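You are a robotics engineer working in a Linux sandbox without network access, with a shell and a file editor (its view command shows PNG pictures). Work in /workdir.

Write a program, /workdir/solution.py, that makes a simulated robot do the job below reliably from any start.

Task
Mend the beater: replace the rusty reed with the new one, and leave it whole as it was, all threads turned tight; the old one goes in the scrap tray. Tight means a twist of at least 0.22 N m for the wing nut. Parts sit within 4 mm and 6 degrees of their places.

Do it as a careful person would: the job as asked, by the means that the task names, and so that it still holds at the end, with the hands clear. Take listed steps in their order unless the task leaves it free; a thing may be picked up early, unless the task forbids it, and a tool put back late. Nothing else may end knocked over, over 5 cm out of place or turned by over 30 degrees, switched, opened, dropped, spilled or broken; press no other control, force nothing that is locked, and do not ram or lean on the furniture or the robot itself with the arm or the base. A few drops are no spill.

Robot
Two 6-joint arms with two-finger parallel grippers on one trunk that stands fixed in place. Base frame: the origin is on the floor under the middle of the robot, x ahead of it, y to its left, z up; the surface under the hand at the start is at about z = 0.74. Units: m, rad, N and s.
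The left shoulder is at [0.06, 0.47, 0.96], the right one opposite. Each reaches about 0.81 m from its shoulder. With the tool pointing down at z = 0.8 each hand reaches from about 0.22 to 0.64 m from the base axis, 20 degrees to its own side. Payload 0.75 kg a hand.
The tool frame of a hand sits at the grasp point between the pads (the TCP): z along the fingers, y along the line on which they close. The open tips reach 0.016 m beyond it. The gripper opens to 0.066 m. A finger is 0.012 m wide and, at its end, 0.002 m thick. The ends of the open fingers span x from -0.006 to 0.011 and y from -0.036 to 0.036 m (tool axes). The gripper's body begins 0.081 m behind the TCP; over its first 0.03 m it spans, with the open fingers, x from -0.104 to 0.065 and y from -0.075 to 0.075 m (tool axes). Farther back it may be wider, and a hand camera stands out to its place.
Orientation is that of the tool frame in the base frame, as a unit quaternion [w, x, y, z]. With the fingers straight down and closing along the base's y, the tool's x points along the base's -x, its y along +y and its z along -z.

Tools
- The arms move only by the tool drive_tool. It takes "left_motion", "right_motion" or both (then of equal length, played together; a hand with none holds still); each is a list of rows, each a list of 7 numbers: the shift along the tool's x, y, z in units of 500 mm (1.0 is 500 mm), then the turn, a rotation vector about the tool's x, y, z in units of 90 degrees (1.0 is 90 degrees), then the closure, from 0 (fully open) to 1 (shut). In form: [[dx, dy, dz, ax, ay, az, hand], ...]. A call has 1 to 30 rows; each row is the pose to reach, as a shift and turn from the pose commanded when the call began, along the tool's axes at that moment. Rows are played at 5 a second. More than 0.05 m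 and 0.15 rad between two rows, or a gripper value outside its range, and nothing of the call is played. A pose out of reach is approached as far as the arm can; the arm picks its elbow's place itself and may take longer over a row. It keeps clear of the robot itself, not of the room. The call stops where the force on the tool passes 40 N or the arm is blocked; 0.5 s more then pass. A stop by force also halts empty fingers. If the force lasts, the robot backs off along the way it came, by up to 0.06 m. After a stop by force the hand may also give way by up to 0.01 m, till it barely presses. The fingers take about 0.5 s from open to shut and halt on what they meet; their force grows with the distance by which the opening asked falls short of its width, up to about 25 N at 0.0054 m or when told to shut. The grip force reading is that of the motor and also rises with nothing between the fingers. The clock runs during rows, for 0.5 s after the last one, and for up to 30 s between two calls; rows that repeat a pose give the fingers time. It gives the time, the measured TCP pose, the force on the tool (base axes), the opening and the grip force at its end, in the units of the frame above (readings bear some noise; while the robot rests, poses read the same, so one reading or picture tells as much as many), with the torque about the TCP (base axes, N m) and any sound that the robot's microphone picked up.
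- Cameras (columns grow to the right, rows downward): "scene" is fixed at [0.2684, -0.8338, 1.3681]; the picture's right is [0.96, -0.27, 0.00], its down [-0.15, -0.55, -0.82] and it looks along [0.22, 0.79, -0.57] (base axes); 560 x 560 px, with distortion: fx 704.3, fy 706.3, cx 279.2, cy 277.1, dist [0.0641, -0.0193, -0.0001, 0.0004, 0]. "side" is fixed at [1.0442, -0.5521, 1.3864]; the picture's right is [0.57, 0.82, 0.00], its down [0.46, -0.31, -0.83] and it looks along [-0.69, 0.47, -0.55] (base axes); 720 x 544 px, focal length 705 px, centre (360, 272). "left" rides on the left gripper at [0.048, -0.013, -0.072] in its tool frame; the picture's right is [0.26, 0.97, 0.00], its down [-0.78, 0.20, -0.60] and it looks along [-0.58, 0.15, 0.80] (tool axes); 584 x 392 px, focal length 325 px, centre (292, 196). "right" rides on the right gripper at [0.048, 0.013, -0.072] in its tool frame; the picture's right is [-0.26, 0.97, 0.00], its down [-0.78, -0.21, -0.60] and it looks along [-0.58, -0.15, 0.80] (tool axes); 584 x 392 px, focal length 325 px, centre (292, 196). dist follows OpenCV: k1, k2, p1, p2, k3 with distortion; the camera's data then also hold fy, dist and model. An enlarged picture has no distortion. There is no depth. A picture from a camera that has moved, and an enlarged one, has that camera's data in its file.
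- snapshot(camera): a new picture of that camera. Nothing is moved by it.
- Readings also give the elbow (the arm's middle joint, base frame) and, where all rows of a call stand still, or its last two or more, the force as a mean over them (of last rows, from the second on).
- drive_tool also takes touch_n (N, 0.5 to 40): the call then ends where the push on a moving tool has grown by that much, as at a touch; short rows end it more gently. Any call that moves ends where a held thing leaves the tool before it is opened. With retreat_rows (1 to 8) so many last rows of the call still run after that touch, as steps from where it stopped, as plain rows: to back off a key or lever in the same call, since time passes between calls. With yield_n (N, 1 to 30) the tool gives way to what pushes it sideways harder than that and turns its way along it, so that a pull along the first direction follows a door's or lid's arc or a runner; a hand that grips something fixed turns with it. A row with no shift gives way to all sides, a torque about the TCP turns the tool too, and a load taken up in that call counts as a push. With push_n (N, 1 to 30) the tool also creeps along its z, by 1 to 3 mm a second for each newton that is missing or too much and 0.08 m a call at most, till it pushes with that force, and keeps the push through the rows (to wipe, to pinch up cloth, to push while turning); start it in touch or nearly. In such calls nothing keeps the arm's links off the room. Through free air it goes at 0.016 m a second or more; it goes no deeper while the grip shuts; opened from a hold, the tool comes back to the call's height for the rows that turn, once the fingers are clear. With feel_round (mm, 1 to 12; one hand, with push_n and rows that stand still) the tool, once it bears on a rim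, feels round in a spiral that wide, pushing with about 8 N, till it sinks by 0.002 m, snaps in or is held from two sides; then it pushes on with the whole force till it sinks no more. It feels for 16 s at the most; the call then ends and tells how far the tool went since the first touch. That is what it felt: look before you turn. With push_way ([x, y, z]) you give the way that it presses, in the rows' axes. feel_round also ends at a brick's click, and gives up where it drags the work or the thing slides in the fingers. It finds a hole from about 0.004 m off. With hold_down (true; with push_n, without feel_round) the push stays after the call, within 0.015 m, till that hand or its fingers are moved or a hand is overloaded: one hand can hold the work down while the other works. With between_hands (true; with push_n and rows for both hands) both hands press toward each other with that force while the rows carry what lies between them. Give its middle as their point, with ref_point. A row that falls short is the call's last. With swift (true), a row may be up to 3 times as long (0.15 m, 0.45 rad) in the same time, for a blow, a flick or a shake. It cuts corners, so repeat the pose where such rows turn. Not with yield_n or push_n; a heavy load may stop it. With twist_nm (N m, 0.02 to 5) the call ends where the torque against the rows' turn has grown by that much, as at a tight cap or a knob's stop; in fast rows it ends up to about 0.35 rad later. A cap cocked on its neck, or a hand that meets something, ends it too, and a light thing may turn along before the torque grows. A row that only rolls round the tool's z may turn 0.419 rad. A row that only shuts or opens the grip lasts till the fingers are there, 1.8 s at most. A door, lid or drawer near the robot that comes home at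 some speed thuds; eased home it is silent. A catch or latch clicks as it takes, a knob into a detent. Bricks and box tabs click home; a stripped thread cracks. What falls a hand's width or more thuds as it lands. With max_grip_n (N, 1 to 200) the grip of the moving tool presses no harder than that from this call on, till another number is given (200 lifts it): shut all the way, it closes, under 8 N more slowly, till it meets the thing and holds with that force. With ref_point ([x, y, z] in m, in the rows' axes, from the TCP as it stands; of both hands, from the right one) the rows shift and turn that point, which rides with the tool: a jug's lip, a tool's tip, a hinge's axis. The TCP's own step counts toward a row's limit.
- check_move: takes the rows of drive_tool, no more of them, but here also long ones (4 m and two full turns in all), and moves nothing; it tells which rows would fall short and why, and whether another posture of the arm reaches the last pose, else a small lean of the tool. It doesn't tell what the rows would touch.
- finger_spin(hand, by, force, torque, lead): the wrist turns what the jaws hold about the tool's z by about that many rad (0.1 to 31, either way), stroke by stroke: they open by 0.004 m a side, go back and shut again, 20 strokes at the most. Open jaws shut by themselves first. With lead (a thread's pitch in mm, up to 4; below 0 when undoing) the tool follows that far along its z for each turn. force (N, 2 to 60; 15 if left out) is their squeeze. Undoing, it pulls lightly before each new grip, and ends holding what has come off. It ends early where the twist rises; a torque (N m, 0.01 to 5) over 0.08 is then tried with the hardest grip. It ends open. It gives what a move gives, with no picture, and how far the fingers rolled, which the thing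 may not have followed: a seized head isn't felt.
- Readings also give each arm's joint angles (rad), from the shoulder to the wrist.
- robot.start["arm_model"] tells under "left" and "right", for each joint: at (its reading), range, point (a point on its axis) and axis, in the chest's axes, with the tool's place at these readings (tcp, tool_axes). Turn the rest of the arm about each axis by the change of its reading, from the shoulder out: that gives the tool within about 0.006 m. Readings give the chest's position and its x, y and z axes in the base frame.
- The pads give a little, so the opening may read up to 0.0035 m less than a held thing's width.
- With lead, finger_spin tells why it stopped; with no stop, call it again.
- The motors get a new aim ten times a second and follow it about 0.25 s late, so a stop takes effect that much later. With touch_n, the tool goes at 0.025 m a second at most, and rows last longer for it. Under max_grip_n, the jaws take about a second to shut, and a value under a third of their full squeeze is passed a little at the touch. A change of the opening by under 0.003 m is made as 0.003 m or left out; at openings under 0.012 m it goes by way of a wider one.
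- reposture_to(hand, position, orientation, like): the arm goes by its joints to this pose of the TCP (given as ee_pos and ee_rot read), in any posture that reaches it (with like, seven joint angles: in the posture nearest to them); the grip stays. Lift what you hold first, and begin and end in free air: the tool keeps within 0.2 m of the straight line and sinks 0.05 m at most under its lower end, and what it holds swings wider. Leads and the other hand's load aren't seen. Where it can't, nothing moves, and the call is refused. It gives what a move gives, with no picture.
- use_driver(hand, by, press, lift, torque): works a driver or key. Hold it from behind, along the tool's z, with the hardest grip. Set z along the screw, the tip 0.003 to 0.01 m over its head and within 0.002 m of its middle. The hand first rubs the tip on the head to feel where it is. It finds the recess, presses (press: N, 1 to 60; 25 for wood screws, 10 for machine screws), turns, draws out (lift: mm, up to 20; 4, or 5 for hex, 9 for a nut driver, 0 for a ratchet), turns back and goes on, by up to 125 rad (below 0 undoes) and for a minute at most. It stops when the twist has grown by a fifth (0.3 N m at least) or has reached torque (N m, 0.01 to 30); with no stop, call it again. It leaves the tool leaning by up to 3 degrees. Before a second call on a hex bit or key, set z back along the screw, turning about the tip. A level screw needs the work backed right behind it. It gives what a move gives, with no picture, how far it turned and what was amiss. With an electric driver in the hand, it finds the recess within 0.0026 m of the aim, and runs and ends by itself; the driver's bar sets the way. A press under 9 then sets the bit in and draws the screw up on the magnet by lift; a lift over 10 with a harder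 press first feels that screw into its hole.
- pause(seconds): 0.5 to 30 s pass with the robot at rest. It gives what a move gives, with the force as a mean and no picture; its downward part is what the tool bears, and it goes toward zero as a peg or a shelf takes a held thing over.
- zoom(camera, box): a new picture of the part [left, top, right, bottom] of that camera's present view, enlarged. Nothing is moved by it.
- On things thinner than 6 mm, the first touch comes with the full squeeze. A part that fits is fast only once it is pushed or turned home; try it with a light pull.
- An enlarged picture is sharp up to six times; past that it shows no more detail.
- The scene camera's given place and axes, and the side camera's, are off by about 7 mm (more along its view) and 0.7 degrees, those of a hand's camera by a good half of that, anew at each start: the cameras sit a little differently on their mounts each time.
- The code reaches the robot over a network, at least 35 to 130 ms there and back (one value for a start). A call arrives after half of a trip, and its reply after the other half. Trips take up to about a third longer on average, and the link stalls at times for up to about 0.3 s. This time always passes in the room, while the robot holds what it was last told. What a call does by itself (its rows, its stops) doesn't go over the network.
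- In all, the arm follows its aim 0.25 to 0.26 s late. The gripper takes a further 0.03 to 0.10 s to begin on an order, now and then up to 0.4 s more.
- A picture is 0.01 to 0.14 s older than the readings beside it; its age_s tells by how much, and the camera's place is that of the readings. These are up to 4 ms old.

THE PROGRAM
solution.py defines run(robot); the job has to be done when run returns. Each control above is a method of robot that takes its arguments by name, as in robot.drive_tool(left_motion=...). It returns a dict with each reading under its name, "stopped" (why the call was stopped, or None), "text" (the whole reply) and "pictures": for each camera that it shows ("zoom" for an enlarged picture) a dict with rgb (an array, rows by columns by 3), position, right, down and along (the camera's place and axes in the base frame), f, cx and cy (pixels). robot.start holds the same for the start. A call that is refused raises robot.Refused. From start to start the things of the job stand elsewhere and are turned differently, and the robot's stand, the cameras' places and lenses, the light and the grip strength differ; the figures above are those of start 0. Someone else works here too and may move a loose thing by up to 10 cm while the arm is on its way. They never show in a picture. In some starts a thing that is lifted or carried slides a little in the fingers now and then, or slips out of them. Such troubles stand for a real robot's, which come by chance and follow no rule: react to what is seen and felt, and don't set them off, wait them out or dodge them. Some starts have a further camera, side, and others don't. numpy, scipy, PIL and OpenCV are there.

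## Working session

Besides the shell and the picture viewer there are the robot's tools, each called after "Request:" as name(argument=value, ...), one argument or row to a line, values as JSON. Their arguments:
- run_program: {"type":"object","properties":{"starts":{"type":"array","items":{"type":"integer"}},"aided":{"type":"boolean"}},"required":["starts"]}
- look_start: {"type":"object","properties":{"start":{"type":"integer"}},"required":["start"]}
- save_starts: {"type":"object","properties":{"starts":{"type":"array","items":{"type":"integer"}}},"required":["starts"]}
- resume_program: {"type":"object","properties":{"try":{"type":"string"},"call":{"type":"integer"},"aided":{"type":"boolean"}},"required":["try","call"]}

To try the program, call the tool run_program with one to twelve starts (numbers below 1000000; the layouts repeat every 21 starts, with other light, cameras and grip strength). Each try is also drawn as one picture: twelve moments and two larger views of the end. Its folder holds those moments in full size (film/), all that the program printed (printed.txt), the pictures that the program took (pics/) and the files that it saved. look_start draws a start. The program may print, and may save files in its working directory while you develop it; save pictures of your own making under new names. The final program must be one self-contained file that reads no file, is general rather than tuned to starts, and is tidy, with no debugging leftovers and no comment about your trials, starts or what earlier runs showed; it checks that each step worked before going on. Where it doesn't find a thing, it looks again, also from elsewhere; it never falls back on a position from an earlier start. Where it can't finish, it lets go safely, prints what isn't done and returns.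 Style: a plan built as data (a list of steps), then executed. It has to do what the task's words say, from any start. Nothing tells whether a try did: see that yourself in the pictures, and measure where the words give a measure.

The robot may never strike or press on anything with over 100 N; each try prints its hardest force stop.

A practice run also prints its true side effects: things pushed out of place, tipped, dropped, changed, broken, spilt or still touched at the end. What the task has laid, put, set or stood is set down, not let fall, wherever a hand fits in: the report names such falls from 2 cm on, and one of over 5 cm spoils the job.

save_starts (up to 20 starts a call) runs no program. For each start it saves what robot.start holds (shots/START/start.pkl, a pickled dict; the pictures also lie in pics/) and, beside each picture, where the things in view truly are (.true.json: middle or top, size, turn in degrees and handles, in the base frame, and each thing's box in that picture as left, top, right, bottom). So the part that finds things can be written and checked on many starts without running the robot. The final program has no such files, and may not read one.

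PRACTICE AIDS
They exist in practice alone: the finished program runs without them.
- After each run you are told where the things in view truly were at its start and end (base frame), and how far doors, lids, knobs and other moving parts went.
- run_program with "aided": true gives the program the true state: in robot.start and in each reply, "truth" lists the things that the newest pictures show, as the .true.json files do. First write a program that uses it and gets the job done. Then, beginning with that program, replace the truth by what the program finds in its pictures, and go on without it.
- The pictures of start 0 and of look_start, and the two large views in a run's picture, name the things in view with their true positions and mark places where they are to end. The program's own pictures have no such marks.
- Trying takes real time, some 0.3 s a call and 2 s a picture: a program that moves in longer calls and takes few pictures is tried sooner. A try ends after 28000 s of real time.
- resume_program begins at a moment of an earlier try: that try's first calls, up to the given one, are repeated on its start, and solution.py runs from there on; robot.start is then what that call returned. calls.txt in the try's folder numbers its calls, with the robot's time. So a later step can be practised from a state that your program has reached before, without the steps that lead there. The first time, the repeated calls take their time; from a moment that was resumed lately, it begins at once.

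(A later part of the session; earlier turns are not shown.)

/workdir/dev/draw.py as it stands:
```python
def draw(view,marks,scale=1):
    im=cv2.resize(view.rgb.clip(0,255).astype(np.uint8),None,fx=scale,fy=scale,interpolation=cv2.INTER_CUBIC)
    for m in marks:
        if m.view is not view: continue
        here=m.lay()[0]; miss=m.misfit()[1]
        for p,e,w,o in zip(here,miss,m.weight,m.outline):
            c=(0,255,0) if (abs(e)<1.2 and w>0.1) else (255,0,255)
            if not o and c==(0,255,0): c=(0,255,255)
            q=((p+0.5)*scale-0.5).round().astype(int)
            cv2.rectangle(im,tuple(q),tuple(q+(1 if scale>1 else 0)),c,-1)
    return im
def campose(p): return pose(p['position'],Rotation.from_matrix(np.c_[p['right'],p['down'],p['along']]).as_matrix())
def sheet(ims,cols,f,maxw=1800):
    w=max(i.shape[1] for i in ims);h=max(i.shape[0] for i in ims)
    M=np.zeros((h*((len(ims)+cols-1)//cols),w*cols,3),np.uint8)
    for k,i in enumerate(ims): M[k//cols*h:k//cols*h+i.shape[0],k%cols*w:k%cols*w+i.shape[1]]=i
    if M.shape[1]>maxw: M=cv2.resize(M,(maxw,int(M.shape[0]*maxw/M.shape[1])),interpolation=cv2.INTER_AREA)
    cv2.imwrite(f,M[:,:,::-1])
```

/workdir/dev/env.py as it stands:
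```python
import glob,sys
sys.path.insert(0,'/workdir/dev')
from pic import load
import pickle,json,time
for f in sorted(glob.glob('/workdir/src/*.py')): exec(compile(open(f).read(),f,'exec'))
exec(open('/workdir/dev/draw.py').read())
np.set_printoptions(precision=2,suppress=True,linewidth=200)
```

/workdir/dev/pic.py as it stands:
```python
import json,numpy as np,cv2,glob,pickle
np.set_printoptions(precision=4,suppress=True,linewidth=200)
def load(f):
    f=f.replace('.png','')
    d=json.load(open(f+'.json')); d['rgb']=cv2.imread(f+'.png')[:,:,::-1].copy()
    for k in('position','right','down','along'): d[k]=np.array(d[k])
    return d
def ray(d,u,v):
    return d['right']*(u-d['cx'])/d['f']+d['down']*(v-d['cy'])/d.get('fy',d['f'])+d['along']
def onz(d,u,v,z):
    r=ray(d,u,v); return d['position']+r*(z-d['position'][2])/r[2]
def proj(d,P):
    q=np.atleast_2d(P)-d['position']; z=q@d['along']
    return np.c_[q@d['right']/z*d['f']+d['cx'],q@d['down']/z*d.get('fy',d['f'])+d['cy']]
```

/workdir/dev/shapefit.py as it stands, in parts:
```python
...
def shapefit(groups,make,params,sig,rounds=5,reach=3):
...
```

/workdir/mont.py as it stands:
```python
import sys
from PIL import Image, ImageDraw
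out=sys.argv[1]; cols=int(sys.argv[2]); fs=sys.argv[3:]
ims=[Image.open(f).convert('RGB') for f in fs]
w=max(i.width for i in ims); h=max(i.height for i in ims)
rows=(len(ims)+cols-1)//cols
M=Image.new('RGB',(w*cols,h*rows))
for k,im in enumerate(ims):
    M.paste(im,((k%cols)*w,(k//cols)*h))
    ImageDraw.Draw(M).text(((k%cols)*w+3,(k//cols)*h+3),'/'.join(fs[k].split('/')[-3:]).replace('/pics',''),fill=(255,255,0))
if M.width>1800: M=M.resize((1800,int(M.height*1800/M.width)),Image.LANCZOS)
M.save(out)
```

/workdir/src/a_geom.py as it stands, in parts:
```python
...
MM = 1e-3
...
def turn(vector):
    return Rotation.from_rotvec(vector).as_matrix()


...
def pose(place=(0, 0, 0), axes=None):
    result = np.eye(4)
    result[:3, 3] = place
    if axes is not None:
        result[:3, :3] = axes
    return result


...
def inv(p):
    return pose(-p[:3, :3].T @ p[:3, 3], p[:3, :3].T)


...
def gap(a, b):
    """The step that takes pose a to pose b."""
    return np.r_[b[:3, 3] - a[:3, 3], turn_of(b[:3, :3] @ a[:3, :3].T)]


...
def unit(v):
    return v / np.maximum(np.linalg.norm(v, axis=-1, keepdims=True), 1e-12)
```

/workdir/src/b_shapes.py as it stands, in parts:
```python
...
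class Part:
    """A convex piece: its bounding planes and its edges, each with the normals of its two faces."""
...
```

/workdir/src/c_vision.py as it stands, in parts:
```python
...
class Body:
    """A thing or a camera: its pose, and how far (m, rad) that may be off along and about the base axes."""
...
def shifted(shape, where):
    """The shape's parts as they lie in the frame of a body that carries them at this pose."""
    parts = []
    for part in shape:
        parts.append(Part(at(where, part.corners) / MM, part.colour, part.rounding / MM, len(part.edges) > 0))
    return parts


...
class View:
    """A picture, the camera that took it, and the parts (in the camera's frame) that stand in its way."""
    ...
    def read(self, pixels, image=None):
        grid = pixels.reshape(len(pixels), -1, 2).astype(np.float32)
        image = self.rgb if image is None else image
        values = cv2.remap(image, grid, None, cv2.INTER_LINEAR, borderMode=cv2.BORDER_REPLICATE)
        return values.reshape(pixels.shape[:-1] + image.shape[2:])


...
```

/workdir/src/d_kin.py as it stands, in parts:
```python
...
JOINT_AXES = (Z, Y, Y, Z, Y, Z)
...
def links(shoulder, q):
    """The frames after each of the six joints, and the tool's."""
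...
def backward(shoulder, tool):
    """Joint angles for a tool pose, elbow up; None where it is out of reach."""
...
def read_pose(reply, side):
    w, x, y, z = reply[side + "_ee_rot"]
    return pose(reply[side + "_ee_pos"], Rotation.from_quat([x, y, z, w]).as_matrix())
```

```bash
cd /workdir; cat dev/shapefit.py; python mont.py /tmp/m.png 3 runs/004_start18/pics/003_right.png runs/004_start18/pics/005_right.png runs/004_start18/pics/008_right.png runs/004_start18/pics/010_right.png $(ls runs/005_start18/pics/*_left.png | tail -5)
```

```text
# bundle adjustment of shape parameters; views: list of (View, [(name, Body)]) ; make(params)->dict name->shape
def edge_ids(part):
    out={}
    for k,e in enumerate(part.edges):
        i=np.argmin(np.linalg.norm(part.corners-e[0],axis=1)); j=np.argmin(np.linalg.norm(part.corners-e[1],axis=1)); out[k]=(i,j)
    return out
def point_rates(m,name,shapes0,shapesP):
    # how each mark's point moves with each parameter
    out=np.zeros((m.count,len(shapesP),3)); sh=shapes0[name]
    for pi,part in enumerate(sh):
        idx=np.flatnonzero(m.part==pi)
        if not len(idx): continue
        ids=edge_ids(part); a=part.edges[:,0]; b=part.edges[:,1]; u=unit(b-a)
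        d=m.points[idx][:,None]-a; t=np.sum(d*u,2); dist=np.linalg.norm(d-t[...,None]*u,axis=2)+np.abs(np.abs(m.along[idx]@u.T)-1)
        e=dist.argmin(1); s=t[np.arange(len(idx)),e]/np.linalg.norm(b-a,axis=1)[e]
        I=np.array([ids[k] for k in e]); n1=part.edges[e,2]; n2=part.edges[e,3]
        for k,S in enumerate(shapesP):
            dc=S[name][pi].corners-part.corners
            out[idx,k]=dc[I[:,0]]*(1-s[:,None])+dc[I[:,1]]*s[:,None]+(S[name][pi].rounding-part.rounding)*(np.where(m.outline[idx,None],m.side[idx],unit(n1+n2))-n1-n2)
    return out/0.01
def shapefit(groups,make,params,sig,rounds=5,reach=3):
    names=list(params); p0=dict(params)
    for it in range(rounds):
        S0=make(params); SP=[make({**params,n:params[n]+0.01}) for n in names]
        H=np.diag([1/sig.get(n,2.)**2 for n in names]); g=np.array([(p0[n]-params[n])/sig.get(n,2.)**2 for n in names]); allm=[]
        for views,bodies,pri in groups:
            for n,b in bodies: b.shape=S0[n]
            bs=[b for n,b in bodies]; nm={b:n for n,b in bodies}
            marks=fit(views,bs,(reach+2,reach,reach),priors=pri); allm.append(marks)
            free=[b for b in dict.fromkeys([*bs,*(v.camera for v in views)]) if b.doubt.any()]
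            N=6*len(free); A=np.zeros((N+len(names),)*2); r=np.zeros(len(A))
            st=np.concatenate([1/np.maximum(b.doubt,1e-7)**2 for b in free]); A[:N,:N]=np.diag(st); r[:N]=st*np.concatenate([gap(b.pose,pri[b]) for b in free])
            for m in marks:
                pts,miss,rate=m.misfit(); J=np.zeros((m.count,len(A)))
                for mv,sg in((m.body,1),(m.view.camera,-1)):
                    if mv in free: k=6*free.index(mv); J[:,k:k+6]=sg*np.c_[rate,np.cross(pts-mv.pose[:3,3],rate)]
                J[:,N:]=np.einsum('pkj,pj->pk',point_rates(m,nm[m.body],S0,SP),rate@m.body.pose[:3,:3])
                w=0.5*m.weight/(1+(miss/(0.4*reach))**2)**2
                A+=J.T@(J*w[:,None]); r-=J.T@(miss*w)
            K=np.linalg.solve(A[:N,:N],A[:N,N:]); H+=A[N:,N:]-A[N:,:N]@K; g+=r[N:]-K.T@r[:N]
        d=np.linalg.solve(H,g)
        for n,x in zip(names,d): params[n]+=x
        print(it,np.round(np.mean([support(m)[1] for m in allm]),3),{n:round(float(params[n]),2) for n in names})
    print('sd',dict(zip(names,np.sqrt(np.diag(np.linalg.inv(H))).round(2).tolist())))
    return allm
```

View /tmp/m.png

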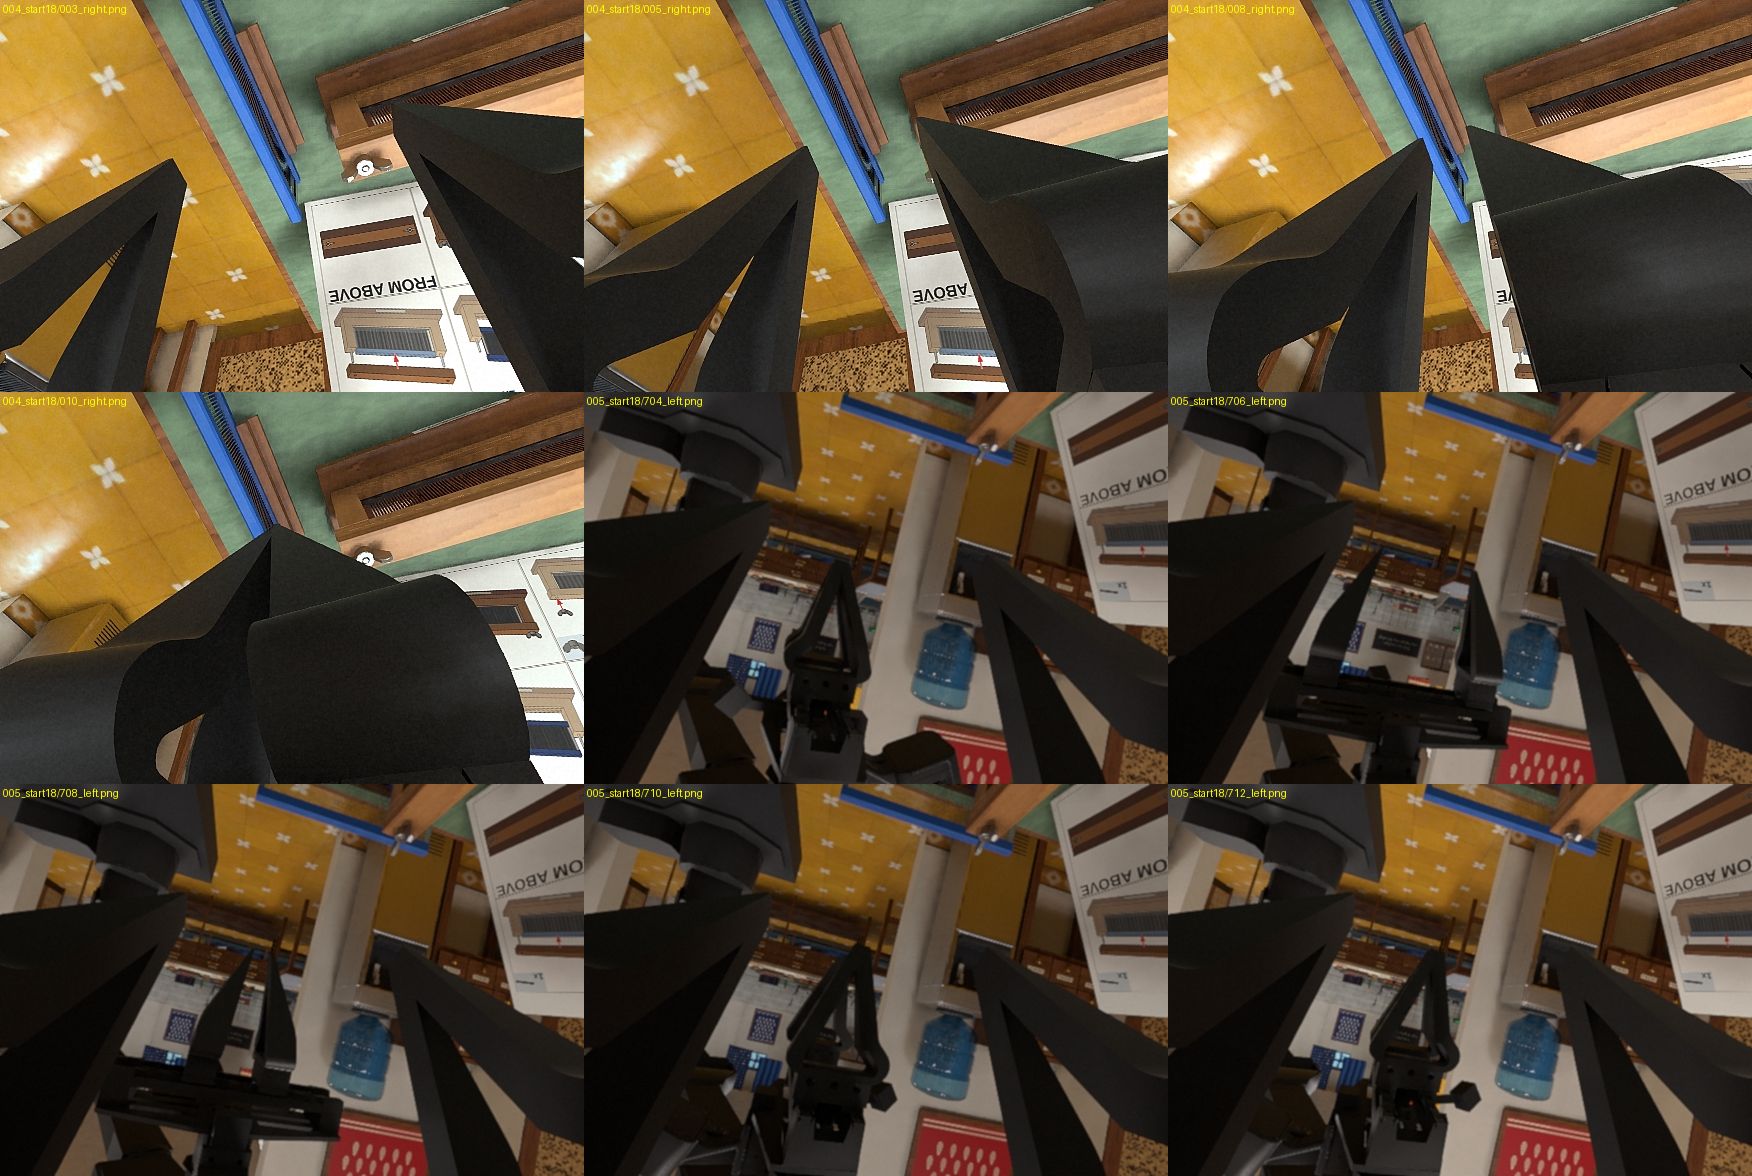

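```bash
cd /workdir; cat > /tmp/f1.py <<'E'
exec(open('/workdir/dev/env.py').read())
ims=[]
for n in('003','005','008','010'):
    d=load(f'runs/004_start18/pics/{n}_right')
    im=d['rgb'][80:240,130:450].astype(np.float32); im=(255*(im/255)**0.6).astype(np.uint8)
    im=cv2.resize(im,None,fx=3,fy=3,interpolation=cv2.INTER_CUBIC); ims.append(im)
sheet(ims,2,'/tmp/m.png',2000)
L=pickle.load(open('runs/004_start18/log.pkl','rb'))
for n,k,r,p,c in L[:10]: print(n,r.get('right_width'),r.get('right_ee_pos'))
E
python /tmp/f1.py; python dev/calib2.py 2>&1 | tail -40
```

```text
drive_tool 0.0659 [0.3119, -0.1658, 1.0417]
drive_tool 0.0659 [0.312, -0.1657, 1.0418]
snapshot None None
drive_tool 0.033 [0.312, -0.1657, 1.0418]
snapshot None None
drive_tool 0.0131 [0.312, -0.1657, 1.0418]
snapshot None None
drive_tool 0.0 [0.312, -0.1658, 1.0418]
snapshot None None
zoom None None
005_start18 right [ 48.15  13.39 -72.35]
12 chi 1.64 med [0.33 0.47 0.58 3.13 2.44 0.75] 
   x [ -8.   -4.2   7.7  24.2 -13.   74.1   3.   -0.3   1.4   3.2  -2.8  -2.2]
16 chi 1.41 med [0.32 0.48 0.35 3.06 2.39 0.65] 
   x [ -7.9 -14.6  -2.7  24.1 -14.1  74.2   3.   -0.1   1.2   3.2  -2.9  -2.3   1.6   4.2  -3.3  -2.8]
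22 chi 1.35 med [0.3  0.49 0.33 3.11 2.38 0.7 ] 
   x [ -7.8 -14.2   1.6  24.  -13.7  74.4   3.   -0.2   1.3   3.1  -3.   -2.3   1.5   2.4  -4.1  -2.3   4.9 -34.2 -67.7  52.5 -99.7 -49. ]
28 chi 1.21 med [0.22 0.43 0.3  2.72 1.74 0.38] 
   x [ -6.   -3.5  -0.3  29.4 -11.7  74.8   2.9  -0.1   0.9   2.8  -2.4  -1.9   0.3   2.   -5.9   0.8  29.4 -38.8 -54.1  35.1 -90.1 -29.5   0.8  -1.1  -0.9  -2.6  -5.7  -1.5]
005_start18 left [ 47.86 -12.34 -72.35]
12 chi 0.36 med [0.18 0.23 0.33 2.82 1.51 0.68] 
   x [ -1.9  -1.8  -0.    1.2   3.8 -42.8  -0.4  -1.5   0.3   2.4  -0.3  -0.4]
16 chi 0.34 med [0.18 0.26 0.25 2.52 1.43 0.68] 
   x [ -1.8  -6.8  -1.    1.1   3.3 -42.7  -0.4  -1.5   0.3   2.4  -0.3  -0.4   0.7   0.6  -2.3   0.9]
22 chi 0.33 med [0.17 0.27 0.21 2.39 1.41 0.65] 
   x [ -1.8  -5.8   1.2   1.    3.1 -42.7  -0.4  -1.5   0.2   2.3  -0.2  -0.3   0.5  -0.   -3.3   1.3   6.5   1.3  35.7  -7.5  13.4  -2. ]
28 chi 0.33 med [0.19 0.26 0.18 2.55 1.32 0.7 ] 
   x [ -0.1  -6.6   0.4   0.3   3.  -41.1  -0.4  -1.6   0.4   2.3  -0.2  -0.3   0.6   0.   -2.4   2.2   0.4   2.6  38.  -23.1  15.9  -8.9  -0.6  -0.4   0.5   1.7   0.4  -0. ]
005_start6 right [ 47.84  13.17 -72.28]
12 chi 0.75 med [0.29 0.24 0.58 1.35 1.98 0.44] 
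   x [-14.1 -11.4   9.2  30.   -0.1 -21.3  -0.3  -1.6  -1.8  -0.3   2.3   1.6]
16 chi 0.64 med [0.24 0.21 0.44 1.27 2.23 0.5 ] 
   x [-14.2 -21.1   1.9  30.    1.  -21.4  -0.3  -2.   -1.3   0.5   2.2   1.6   1.3   2.3  12.1   6.3]
22 chi 0.61 med [0.25 0.25 0.45 1.11 1.94 0.48] 
   x [-14.2 -21.6   2.8  30.1   1.1 -21.3  -0.3  -2.   -1.2   0.4   2.1   1.5   1.3   2.   10.4   6.1 -42.1  11.  -11.5  85.8  -1.7 -10.6]
28 chi 0.39 med [0.21 0.14 0.26 1.29 1.54 0.41] 
   x [ -6.1 -13.9 -13.7  26.1   0.9 -15.1  -0.1  -1.9  -1.    0.2   1.4   1.    0.3   6.3   0.2   0.8 -30.9   9.7  -4.3  45.9 -13.5  -1.2   1.5  -2.6   0.8   0.3   6.9  -1.5]
005_start6 left [ 47.98 -12.58 -72.36]
12 chi 2.42 med [0.29 0.44 0.47 2.62 2.02 0.52] 
   x [  4.9  -6.9   4.5 -14.6  -0.6 -81.1  -2.    0.7   2.3   0.4  -3.1  -2.4]
16 chi 2.12 med [0.22 0.5  0.43 2.57 1.52 0.57] 
   x [  5.2 -16.6   7.4 -15.1   0.6 -80.8  -1.9   0.1   3.1   2.1  -2.8  -2.2   1.3  -1.1  16.8   9.6]
22 chi 2.04 med [0.22 0.43 0.41 2.33 1.73 0.52] 
   x [  5.1 -15.5   9.2 -15.    0.1 -80.9  -1.9   0.2   3.    1.9  -3.   -2.3   1.1  -1.7  14.1   6.  -32.9 -26.5  -6.5 118.3  27.  -96.6]
28 chi 1.93 med [0.18 0.27 0.42 1.46 1.77 0.61] 
   x [  5.2   4.4  -2.1 -16.8  -1.2 -79.4  -1.8   1.1   1.8   1.2  -3.3  -2.5  -0.3  -1.5  -0.5   2.7   2.9 -17.2 -17.8  39.3   5.  -64.7  -2.3   1.8   0.9   1.5  -0.9   1.3]
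```

View /tmp/m.png

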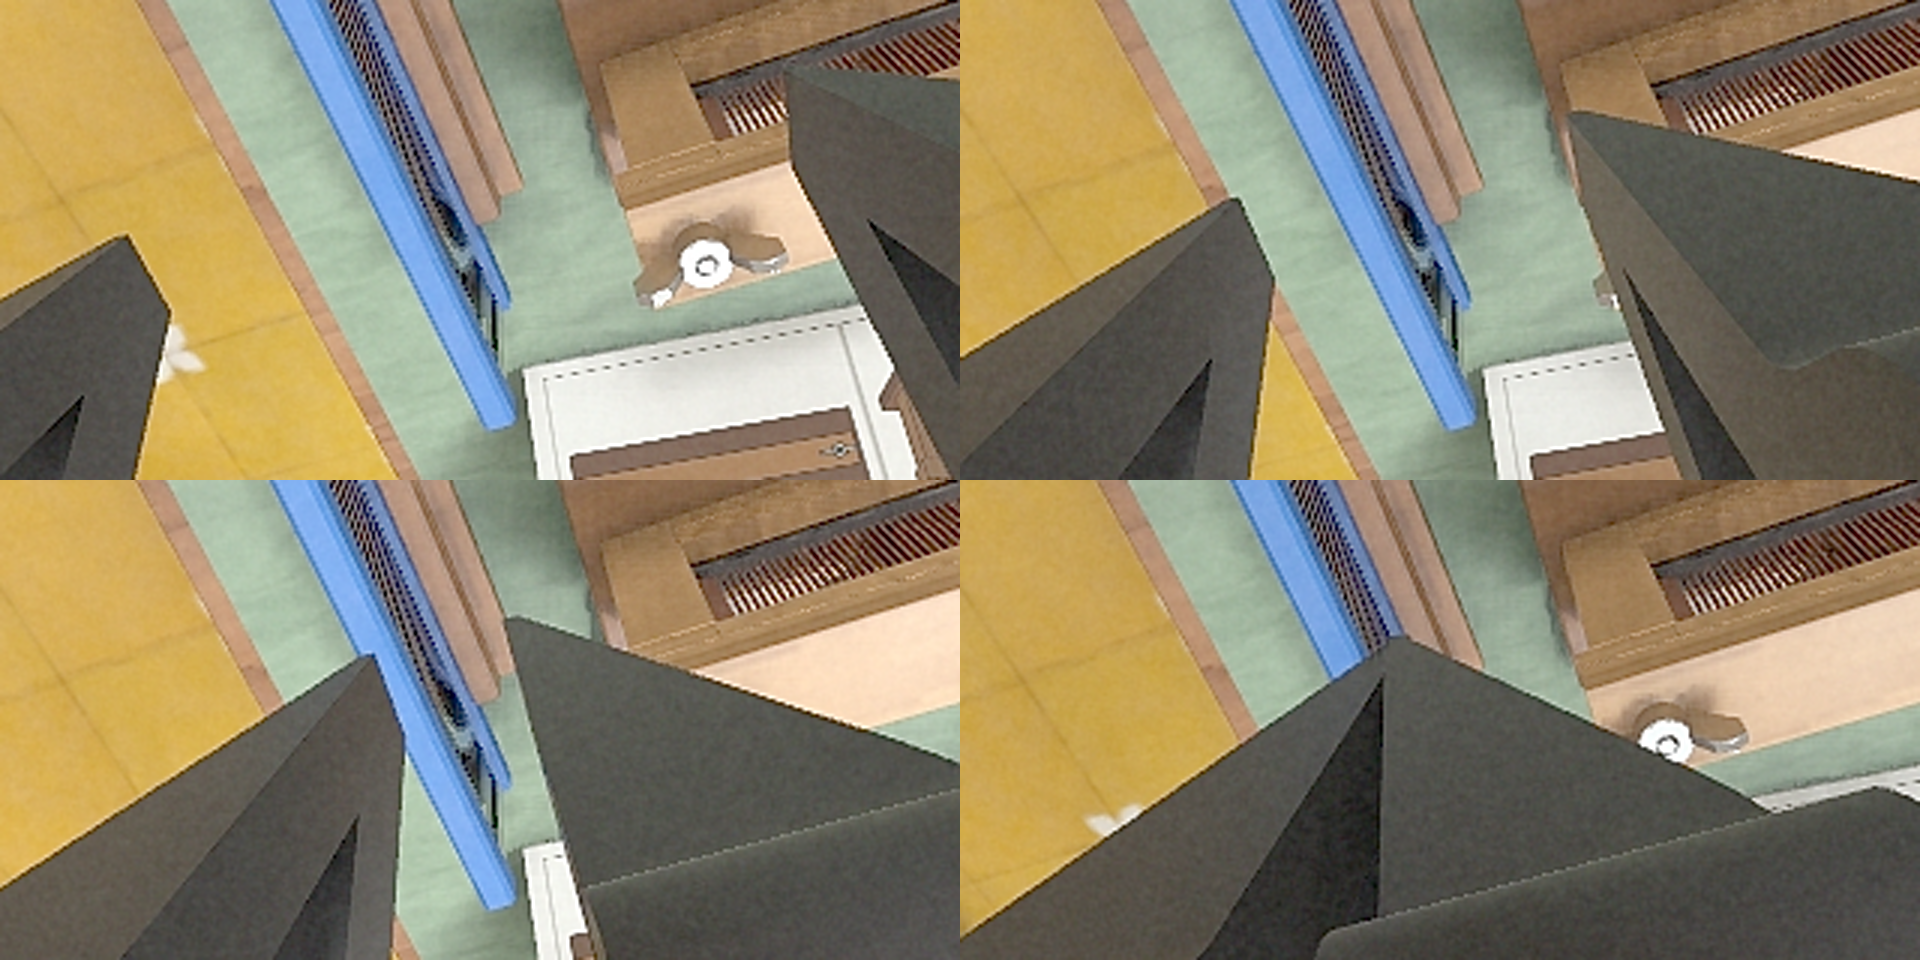

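```bash
cd /workdir; cat > /tmp/f2.py <<'E'
exec(open('/workdir/dev/env.py').read())
from scipy.optimize import least_squares
M=pose((.04815,.0134,-.07235),Rotation.from_matrix(np.c_[(-0.256,0.9667,0),(-0.7757,-0.2054,-0.5967),(-0.5768,-0.1527,0.8025)]).as_matrix())@pose((.003,-.0002,.0012),turn([.003,-.0028,-.002]))
print(M[:3,3]*1e3)
d=load('runs/004_start18/pics/003_right'); print(d['f'],d['cx'],d['cy'])
def ray(u,v): return M[:3,:3]@np.array([(u/3+130-d['cx'])/d['f'],(v/3+80-d['cy'])/d['f'],1])
def tri(obs,s):
    f=lambda p:np.concatenate([np.cross(unit(ray(u,v)),p+[0,s*w/2,0]-M[:3,3]*1e3) for w,u,v in obs])
    r=least_squares(f,[0,0,16]); return r.x,np.abs(r.fun).max()
print('L up',tri([(65.9,126,236),(33,278,198),(13.1,373,174),(0,432,156)],-1))
print('L low',tri([(65.9,170,314),(33,314,278),(13.1,405,258)],-1))
print('L hole',tri([(65.9,84,395),(33,251,358),(13.1,358,334)],-1))
print('R up',tri([(65.9,789,66),(33,610,113),(13.1,504,140),(0,432,156)],1))
print('R hole',tri([(65.9,869,220),(33,663,267)],1))
for u,v in((790,160),(789,66),(869,220),(960,470)): r=ray(u,v); print(M[:3,3]*1e3+r*(33-M[1,3]*1e3)/r[1])
for u,v in((126,236),(170,314),(84,395),(135,478),(0,345)): r=ray(u,v); print(M[:3,3]*1e3+r*(-33-M[1,3]*1e3)/r[1])
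E
python /tmp/f2.py
```

```text
[ 46.85  16.16 -71.27]
325.2 292.0 196.0
L up (array([ 8.05,  0.45, 15.87]), np.float64(0.3066099676057661))
L low (array([-1.36,  1.05, 14.74]), np.float64(0.16344197928477655))
L hole (array([ 1.94, -0.95, -2.42]), np.float64(0.05632657074884406))
R up (array([ 9.66,  0.99, 13.01]), np.float64(0.2113398869230707))
R hole (array([ 2.53,  2.65, -2.98]), np.float64(0.08131937973770675))
[ 1.17 33.   12.16]
[11.54 33.    9.26]
[  8.52  33.   -12.08]
[  0.54  33.   -28.68]
[  7.57 -33.    16.47]
[ -2.62 -33.    16.62]
[  2.68 -33.    -3.66]
[ -7.47 -33.    -4.1 ]
[ 12.53 -33.    -9.07]
```

```bash
cd /workdir; cat > /tmp/f3.py <<'E'
exec(open('/workdir/dev/env.py').read()); exec(open('/workdir/dev/shapefit.py').read())
def mount(h,p,x):
    s=1 if h=='right' else -1
    R=np.c_[(-0.256*s,0.9667,0),(-0.7757,-0.2054*s,-0.5967),(-0.5768,-0.1527*s,0.8025)]
    return pose(np.array(p)*MM,Rotation.from_matrix(R).as_matrix())@pose(np.array(x[:3])*MM,turn(np.array(x[3:])*MM))
MS={('005_start18','right'):mount('right',(48.15,13.39,-72.35),(3,-.2,1.2,3,-2.8,-2)),
('005_start18','left'):mount('left',(47.86,-12.34,-72.35),(-.4,-1.5,.3,2.3,-.3,-.3)),
('005_start6','right'):mount('right',(47.84,13.17,-72.28),(-.2,-1.9,-1.1,.3,1.8,1.3)),
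('005_start6','left'):mount('left',(47.98,-12.58,-72.36),(-1.9,.6,2.4,1.5,-3.1,-2.3))}
WS=(66,33,13.1,0)
def make(p):
    out={}
    for w in WS:
        b=[(p['xa'],p['y0'],p['z']),(p['xb'],p['y0'],p['z']),(p['xa'],p['y0']+p['t0'],p['z']),(p['xb'],p['y0']+p['t0'],p['z']),
           (p['xa1'],p['y1'],-25),(p['xb1'],p['y1'],-25),(p['xa1'],p['y1']+p['t1'],-25),(p['xb1'],p['y1']+p['t1'],-25)]
        out[w]=[Part([(x,s*(w/2+y),z) for x,y,z in b],'dark') for s in(1,-1)]
    return out
P=dict(xa=-1.5,xb=8.5,y0=0,t0=1.5,z=15.5,xa1=-13.5,xb1=20,y1=0,t1=10)
groups=[]; S=make(P)
def knuckles(w): return [box((-22,45),sorted((s*(w/2-1),s*(w/2+25))),(-60,-23),'dark',drawn=False) for s in(1,-1)]
for (run,h),M in MS.items():
    fs=sorted(glob.glob(f'runs/{run}/pics/*_{h}.png'))[2:26:6]
    cam=Body((),M.copy(),[.0007]*3+[.002]*3)
    groups.append(([View(load(f),cam,shifted(knuckles(66),inv(M))) for f in fs],[(66,Body(S[66],pose()))],{cam:M}))
M=MS['005_start18','right']
for n,w in zip(('003','005','008','010'),WS):
    cam=Body((),M.copy(),[.0005]*3+[.002]*3)
    groups.append(([View(load(f'runs/004_start18/pics/{n}_right'),cam,shifted(knuckles(w),inv(M)))],[(w,Body(S[w],pose()))],{cam:M}))
allm=shapefit(groups,make,P,{'z':.5,'t0':1},rounds=7,reach=4)
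for g in groups: c=g[0][0].camera; print(gap(g[2][c],c.pose)*1e3)
sheet([draw(g[0][0],m)[60:330,60:560] for g,m in zip(groups,allm)],3,'/tmp/m.png')
E
python /tmp/f3.py
```

```text
0 0.348 {'xa': -1.65, 'xb': 8.27, 'y0': -0.11, 't0': 1.59, 'z': 15.77, 'xa1': -11.51, 'xb1': 19.71, 'y1': 0.05, 't1': 9.27}
1 0.53 {'xa': -1.53, 'xb': 8.4, 'y0': -0.26, 't0': 1.6, 'z': 15.63, 'xa1': -13.39, 'xb1': 18.25, 'y1': 1.83, 't1': 11.49}
2 0.718 {'xa': -1.42, 'xb': 8.53, 'y0': -0.34, 't0': 1.57, 'z': 15.45, 'xa1': -15.06, 'xb1': 16.85, 'y1': 3.1, 't1': 14.45}
3 0.741 {'xa': -1.38, 'xb': 8.58, 'y0': -0.37, 't0': 1.53, 'z': 15.38, 'xa1': -15.21, 'xb1': 16.48, 'y1': 3.23, 't1': 15.59}
4 0.741 {'xa': -1.37, 'xb': 8.59, 'y0': -0.38, 't0': 1.52, 'z': 15.37, 'xa1': -15.2, 'xb1': 16.44, 'y1': 3.22, 't1': 15.75}
5 0.741 {'xa': -1.36, 'xb': 8.59, 'y0': -0.38, 't0': 1.53, 'z': 15.37, 'xa1': -15.19, 'xb1': 16.44, 'y1': 3.22, 't1': 15.74}
6 0.741 {'xa': -1.36, 'xb': 8.59, 'y0': -0.38, 't0': 1.53, 'z': 15.37, 'xa1': -15.19, 'xb1': 16.44, 'y1': 3.22, 't1': 15.73}
sd {'xa': 0.38, 'xb': 0.34, 'y0': 0.2, 't0': 0.18, 'z': 0.46, 'xa1': 0.6, 'xb1': 0.31, 'y1': 0.31, 't1': 0.45}
[-0.21 -0.96  0.57 -1.93 -0.01  4.21]
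[ 0.35 -0.24  0.1   1.11  0.7  -0.61]
[ 0.18 -0.48 -0.49 -0.91 -0.25  2.89]
[ 0.13 -0.15 -1.13  2.41 -0.35 -5.13]
[-0.12 -0.92  0.53 -0.2   0.07  2.53]
[ 0.22 -0.49 -0.03  0.57  0.34  0.64]
[0. 0. 0. 0. 0. 0.]
[0. 0. 0. 0. 0. 0.]
```

View /tmp/m.png

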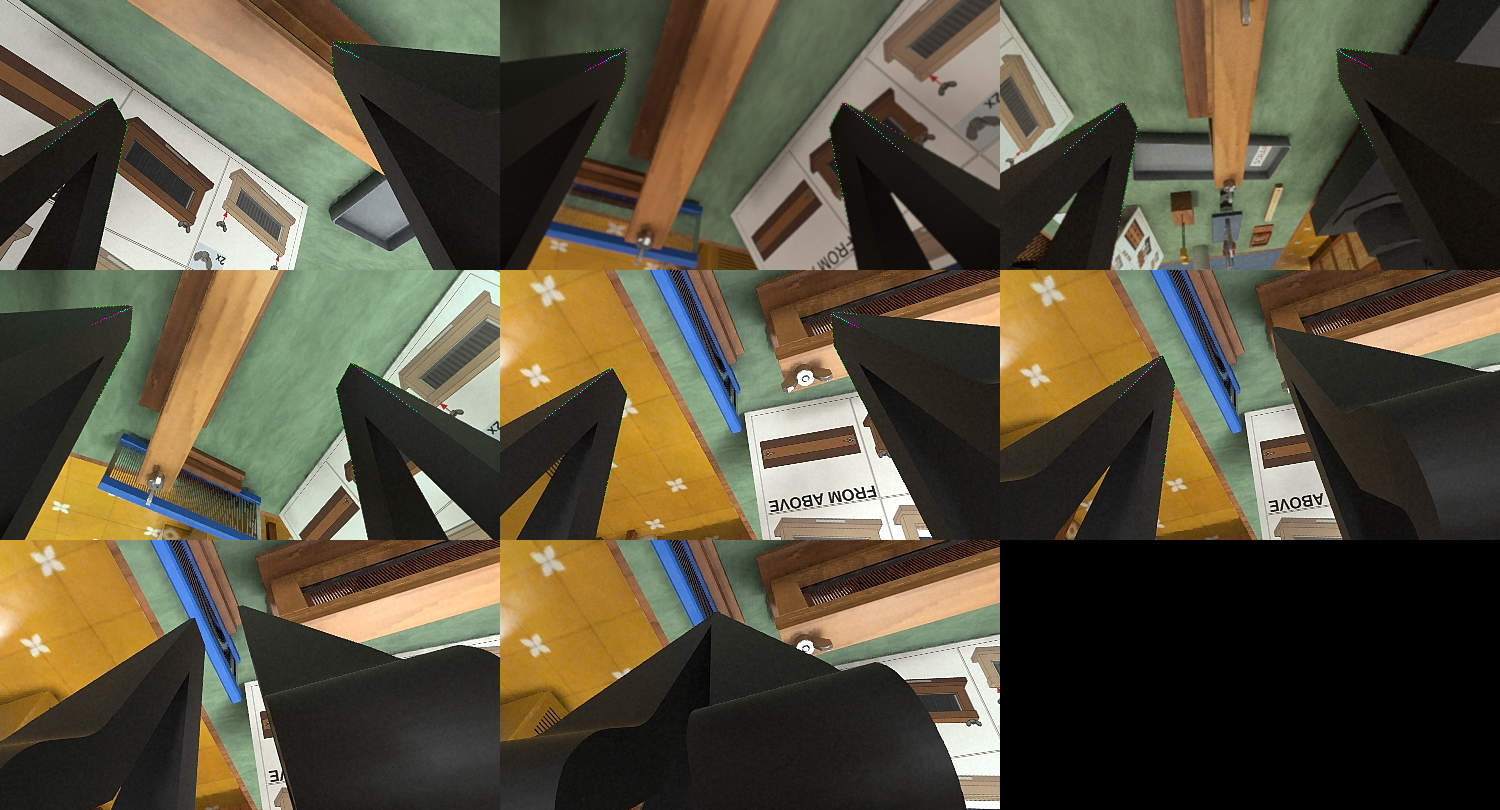

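```bash
cd /workdir; cat > /tmp/f4.py <<'E'
exec(open('/workdir/dev/env.py').read())
SH={'left':np.array([.06,.47,.96]),'right':np.array([.06,-.47,.96])}
def grav(S,q):
    F=links(S,q); ms=[(1,F[1]@[.02,0,.2,1],.8),(2,F[2]@[0,0,.15,1],.7),(5,F[5]@[.01,0,.09,1],.6)]
    return np.array([sum(np.cross(c[:3]-F[j][:3,3],-Z*m*9.8)@(F[j][:3,:3]@JOINT_AXES[j]) for k,c,m in ms if k>=j) for j in range(6)])
np.set_printoptions(precision=1)
for run in('005_start18','005_start6'):
  L=pickle.load(open(f'runs/{run}/log.pkl','rb'))
  for h in('right','left'):
    R=[]
    for i,(n,k,r,p,c) in enumerate(L):
        if n=='drive_tool' and h+'_motion' in k:
            qc=backward(SH[h],pose(*c[h])); q=backward(SH[h],read_pose(r,h)); R.append((i,len(k[h+'_motion']),qc,q,r['clock'],L[i+1][0] if i+1<len(L) else ''))
    # big moves followed by hold + snapshot
    D=[]
    for a,b,c in zip(R,R[1:],R[2:]):
        if c[5]=='snapshot' and c[1]==2 and b[1]>3 and np.abs(c[2]-b[2]).max()<1e-6: D.append((np.sign(b[2]-a[2])*(np.abs(b[2]-a[2])>.03),b[3]-b[2],c[3]-c[2],grav(SH[h],c[3])))
    s,l0,l1,g=map(np.array,zip(*D))
    print(run,h,len(D))
    for j in range(6):
        m=s[:,j]!=0; A=np.c_[np.ones(m.sum()),-s[m,j],g[m,j],-s[m,j]*np.abs(g[m,j])]
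        if j in(0,5): A=A[:,:2]
        x=np.linalg.lstsq(A,l1[m,j]*1e3,rcond=None)[0]; x2=np.linalg.lstsq(A[:,:2],l1[m,j]*1e3,rcond=None)[0]
        print('  j',j,'b,h',x2,'sd %.1f'%np.std(l1[m,j]*1e3-A[:,:2]@x2),'| full',x,'sd %.1f'%np.std(l1[m,j]*1e3-A@x),'g %.2f..%.2f'%(g[:,j].min(),g[:,j].max()),'creep %.1f'%np.mean((l1-l0)[m,j]*s[m,j]*1e3))
    S=[r for r in R if r[1]==1]
    for blk in range(0,1):
      for j in range(6):
        seg=S[blk*72+j*12:blk*72+j*12+12]
        if len(seg)==12: print('   steps',j,'cmd',np.array([r[2][j]-seg[-1][2][j] for r in seg])*1e3,'got',np.array([r[3][j]-seg[-1][2][j] for r in seg])*1e3)
E
python /tmp/f4.py
```

```text
005_start18 right 18
  j 0 b,h [1.  1.5] sd 1.8 | full [1.  1.5] sd 1.8 g 0.00..0.00 creep 0.4
  j 1 b,h [20.5 12.6] sd 6.4 | full [13.4 -9.1  1.3  3.4] sd 6.1 g 4.80..7.21 creep 0.9
  j 2 b,h [8.9 8.9] sd 11.2 | full [11.  -8.1 -0.7  6.2] sd 11.2 g 2.70..2.83 creep 1.9
  j 3 b,h [-1.3  2.3] sd 1.9 | full [ -2.4  -2.2 -32.7  60.8] sd 1.2 g -0.12..0.28 creep 1.8
  j 4 b,h [1.2 7.8] sd 7.5 | full [   1.3   14.9  447.  -590.4] sd 6.6 g -0.08..0.07 creep 0.8
  j 5 b,h [-0.5  4. ] sd 1.8 | full [-0.5  4. ] sd 1.8 g -0.00..0.00 creep 0.8
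   steps 0 cmd [-273.4  -10.   -15.   -20.   -25.   -20.   -15.   -10.    -5.     0.     5.     0. ] got [-267.1   -4.3  -12.2  -18.1  -22.5  -23.   -17.7  -12.7   -6.1   -0.3    4.8    5.2]
   steps 1 cmd [-10. -20. -30. -40. -50. -40. -30. -20. -10.   0.  10.   0.] got [ 14.   15.1  13.8  -2.6 -10.2 -11.3 -12.4  -9.9   2.2   7.5  10.2  10.1]
   steps 2 cmd [-10. -20. -30. -40. -50. -40. -30. -20. -10.   0.  10.   0.] got [ -3.2  -9.6 -15.2 -25.7 -25.9 -31.4 -27.4 -15.7  -1.1   1.4   2.3   0.3]
   steps 3 cmd [ 5. 10. 15. 20. 25. 20. 15. 10.  5.  0. -5.  0.] got [ 1.5  5.3  9.5  9.5 24.1 24.7 16.5 16.5  8.3  7.  -0.5 -0.5]
   steps 4 cmd [ 5. 10. 15. 20. 25. 20. 15. 10.  5.  0. -5.  0.] got [-0.6 11.6  9.5 20.8 20.8 20.8 20.8  9.6  4.3  4.8 -3.7 -3.5]
   steps 5 cmd [ 5. 10. 15. 20. 25. 20. 15. 10.  5.  0. -5.  0.] got [ 2.9 10.2 10.2 16.4 24.3 24.3 18.1 18.1 10.2  3.3 -3.  -3.1]
005_start18 left 20
  j 0 b,h [-1.4  2.3] sd 1.5 | full [-1.4  2.3] sd 1.5 g 0.00..0.00 creep 0.5
  j 1 b,h [20.6 14. ] sd 4.6 | full [101.8 -11.5 -11.9   3.4] sd 4.2 g 6.05..7.21 creep 1.0
  j 2 b,h [6.6 3.6] sd 6.5 | full [-465.7 -233.8  172.7   86.9] sd 5.2 g 2.68..2.83 creep 1.6
  j 3 b,h [1.5 2.5] sd 1.4 | full [  0.5   4.3  29.  -39.2] sd 0.8 g -0.06..0.07 creep -0.1
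  j 4 b,h [-0.5  1.2] sd 5.2 | full [ -3.    4.2 -77.3 -63.9] sd 4.3 g -0.08..0.04 creep 1.3
  j 5 b,h [-1.   4.8] sd 2.5 | full [-1.   4.8] sd 2.5 g -0.00..0.00 creep 0.5
   steps 0 cmd [ -5. -10. -15. -20. -15. -10.  -5.   0.   5.  10.   5.   0.] got [ -3.4  -9.7 -16.4 -16.8 -16.6 -15.1  -8.   -0.4   3.2   8.7   8.7   2.2]
   steps 1 cmd [-10. -20. -30. -40. -30. -20. -10.   0.  10.  20.  10.   0.] got [23.3 17.6  9.5  1.2 -2.5 -3.9 -0.3  3.7 14.8 22.2 22.8 22.5]
   steps 2 cmd [-10. -20. -30. -40. -30. -20. -10.   0.  10.  20.  10.   0.] got [  3.3 -11.5 -21.  -30.8 -17.6  -9.9  -7.3   7.3  12.1  19.4  17.5  11.5]
   steps 3 cmd [  5.  10.  15.  20.  15.  10.   5.   0.  -5. -10.  -5.   0.] got [ 1.   9.3  9.3 16.5 16.5 13.1  6.   1.5  1.5 -4.9 -4.9 -4.9]
   steps 4 cmd [  5.  10.  15.  20.  15.  10.   5.   0.  -5. -10.  -5.   0.] got [-0.7 -0.2  2.9  9.   9.2 10.8  8.1  9.1  0.3 -6.5 -6.3 -2.8]
   steps 5 cmd [  5.  10.  15.  20.  15.  10.   5.   0.  -5. -10.  -5.   0.] got [ 1.4  7.4  7.5 14.  14.  10.1 10.2  3.2 -1.2 -5.  -5.1 -5. ]
005_start6 right 18
  j 0 b,h [-0.1  1.1] sd 1.1 | full [-0.1  1.1] sd 1.1 g 0.00..0.00 creep 0.4
  j 1 b,h [22.1 14.1] sd 3.0 | full [-3.7 28.7  3.7 -2. ] sd 2.8 g 5.38..7.27 creep 0.5
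  j 2 b,h [9.1 7.8] sd 4.9 | full [-72.5  -4.4  29.7   4.7] sd 4.8 g 2.68..2.86 creep 1.3
  j 3 b,h [-1.7  2.8] sd 1.7 | full [-0.8  0.5 20.2 20.7] sd 1.2 g -0.11..0.08 creep 1.8
  j 4 b,h [-1.2  1.4] sd 4.1 | full [ -1.    2.6  11.1 -30.8] sd 4.1 g -0.08..0.08 creep 1.3
  j 5 b,h [1.5 4.6] sd 2.5 | full [1.5 4.6] sd 2.5 g -0.00..0.00 creep 0.4
   steps 0 cmd [ -5. -10. -15. -20. -15. -10.  -5.   0.   5.  10.   5.   0.] got [ -1.5  -8.1 -14.5 -18.1 -18.7 -12.4  -7.2   1.6   5.6   7.9   7.6   2.4]
   steps 1 cmd [-10. -20. -30. -40. -30. -20. -10.   0.  10.  20.  10.   0.] got [19.  10.3  1.9 -6.2 -7.  -6.9 -3.9  3.1 16.3 26.4 26.3 26.5]
   steps 2 cmd [-10. -20. -30. -40. -30. -20. -10.   0.  10.  20.  10.   0.] got [  7.9  -2.3  -7.9 -19.3 -21.1 -13.3 -10.3   3.5  14.9  18.2  22.2  11. ]
   steps 3 cmd [  5.  10.  15.  20.  15.  10.   5.   0.  -5. -10.  -5.   0.] got [ -3.1   8.7   8.5  19.8  14.7  15.1   1.5   1.5   2.1 -11.2 -11.7 -11.7]
   steps 4 cmd [  5.  10.  15.  20.  15.  10.   5.   0.  -5. -10.  -5.   0.] got [ 6.5  8.3 10.5 21.4 19.3 19.6  9.9  9.9  4.4 -2.  -1.  -3.2]
   steps 5 cmd [  5.  10.  15.  20.  15.  10.   5.   0.  -5. -10.  -5.   0.] got [ 3.7  3.5 11.7 19.2 19.4 14.6  2.2  1.4 -3.  -3.  -3.2 -3.2]
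005_start6 left 15
  j 0 b,h [-0.7  1.2] sd 2.1 | full [-0.7  1.2] sd 2.1 g 0.00..0.00 creep 0.2
  j 1 b,h [18.3 10.2] sd 4.7 | full [-5.1 17.8  3.8 -0.9] sd 3.9 g 3.10..6.91 creep 2.2
  j 2 b,h [8.7 2.8] sd 6.7 | full [-12.7 -94.    7.9  35.4] sd 6.2 g 2.64..2.82 creep 3.8
  j 3 b,h [-1.   3.2] sd 1.9 | full [ -0.5   8.   62.  -72.2] sd 0.4 g -0.26..0.27 creep 1.7
  j 4 b,h [-0.1  0.7] sd 4.4 | full [ 0.2  0.2 15.8  4.5] sd 4.2 g -0.11..0.16 creep 3.1
  j 5 b,h [0.2 2.9] sd 2.7 | full [0.2 2.9] sd 2.7 g -0.00..0.00 creep 1.3
   steps 0 cmd [ 50.3 -10.  -15.  -20.  -25.  -20.  -15.  -10.   -5.    0.    5.    0. ] got [ 43.2  -5.3 -12.3 -16.4 -21.7 -22.9 -17.  -12.5  -7.6  -1.5   3.    2.8]
   steps 1 cmd [-10. -20. -30. -40. -50. -40. -30. -20. -10.   0.  10.   0.] got [  5.7   4.2   4.7  -1.2  -9.9 -12.2 -12.5 -11.4  -0.7   7.9  14.9  14.8]
   steps 2 cmd [-10. -20. -30. -40. -50. -40. -30. -20. -10.   0.  10.   0.] got [ -0.1  -3.  -14.5 -29.  -49.8 -38.5 -35.  -11.   -3.4   4.   10.8   5.6]
   steps 3 cmd [ 5. 10. 15. 20. 25. 20. 15. 10.  5.  0. -5.  0.] got [ 6.8  8.4 11.1 16.4 22.6 21.4 21.4 13.4  6.2  4.5 -2.7  0.1]
   steps 4 cmd [ 5. 10. 15. 20. 25. 20. 15. 10.  5.  0. -5.  0.] got [ 3.8 -0.4  2.  15.4 16.1 17.3 17.  18.3 13.6 10.3  7.8  1.7]
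   steps 5 cmd [ 5. 10. 15. 20. 25. 20. 15. 10.  5.  0. -5.  0.] got [ 3.8  9.6  9.5 15.7 23.9 23.9 17.  17.1 13.2  7.   0.6 -1.4]
```

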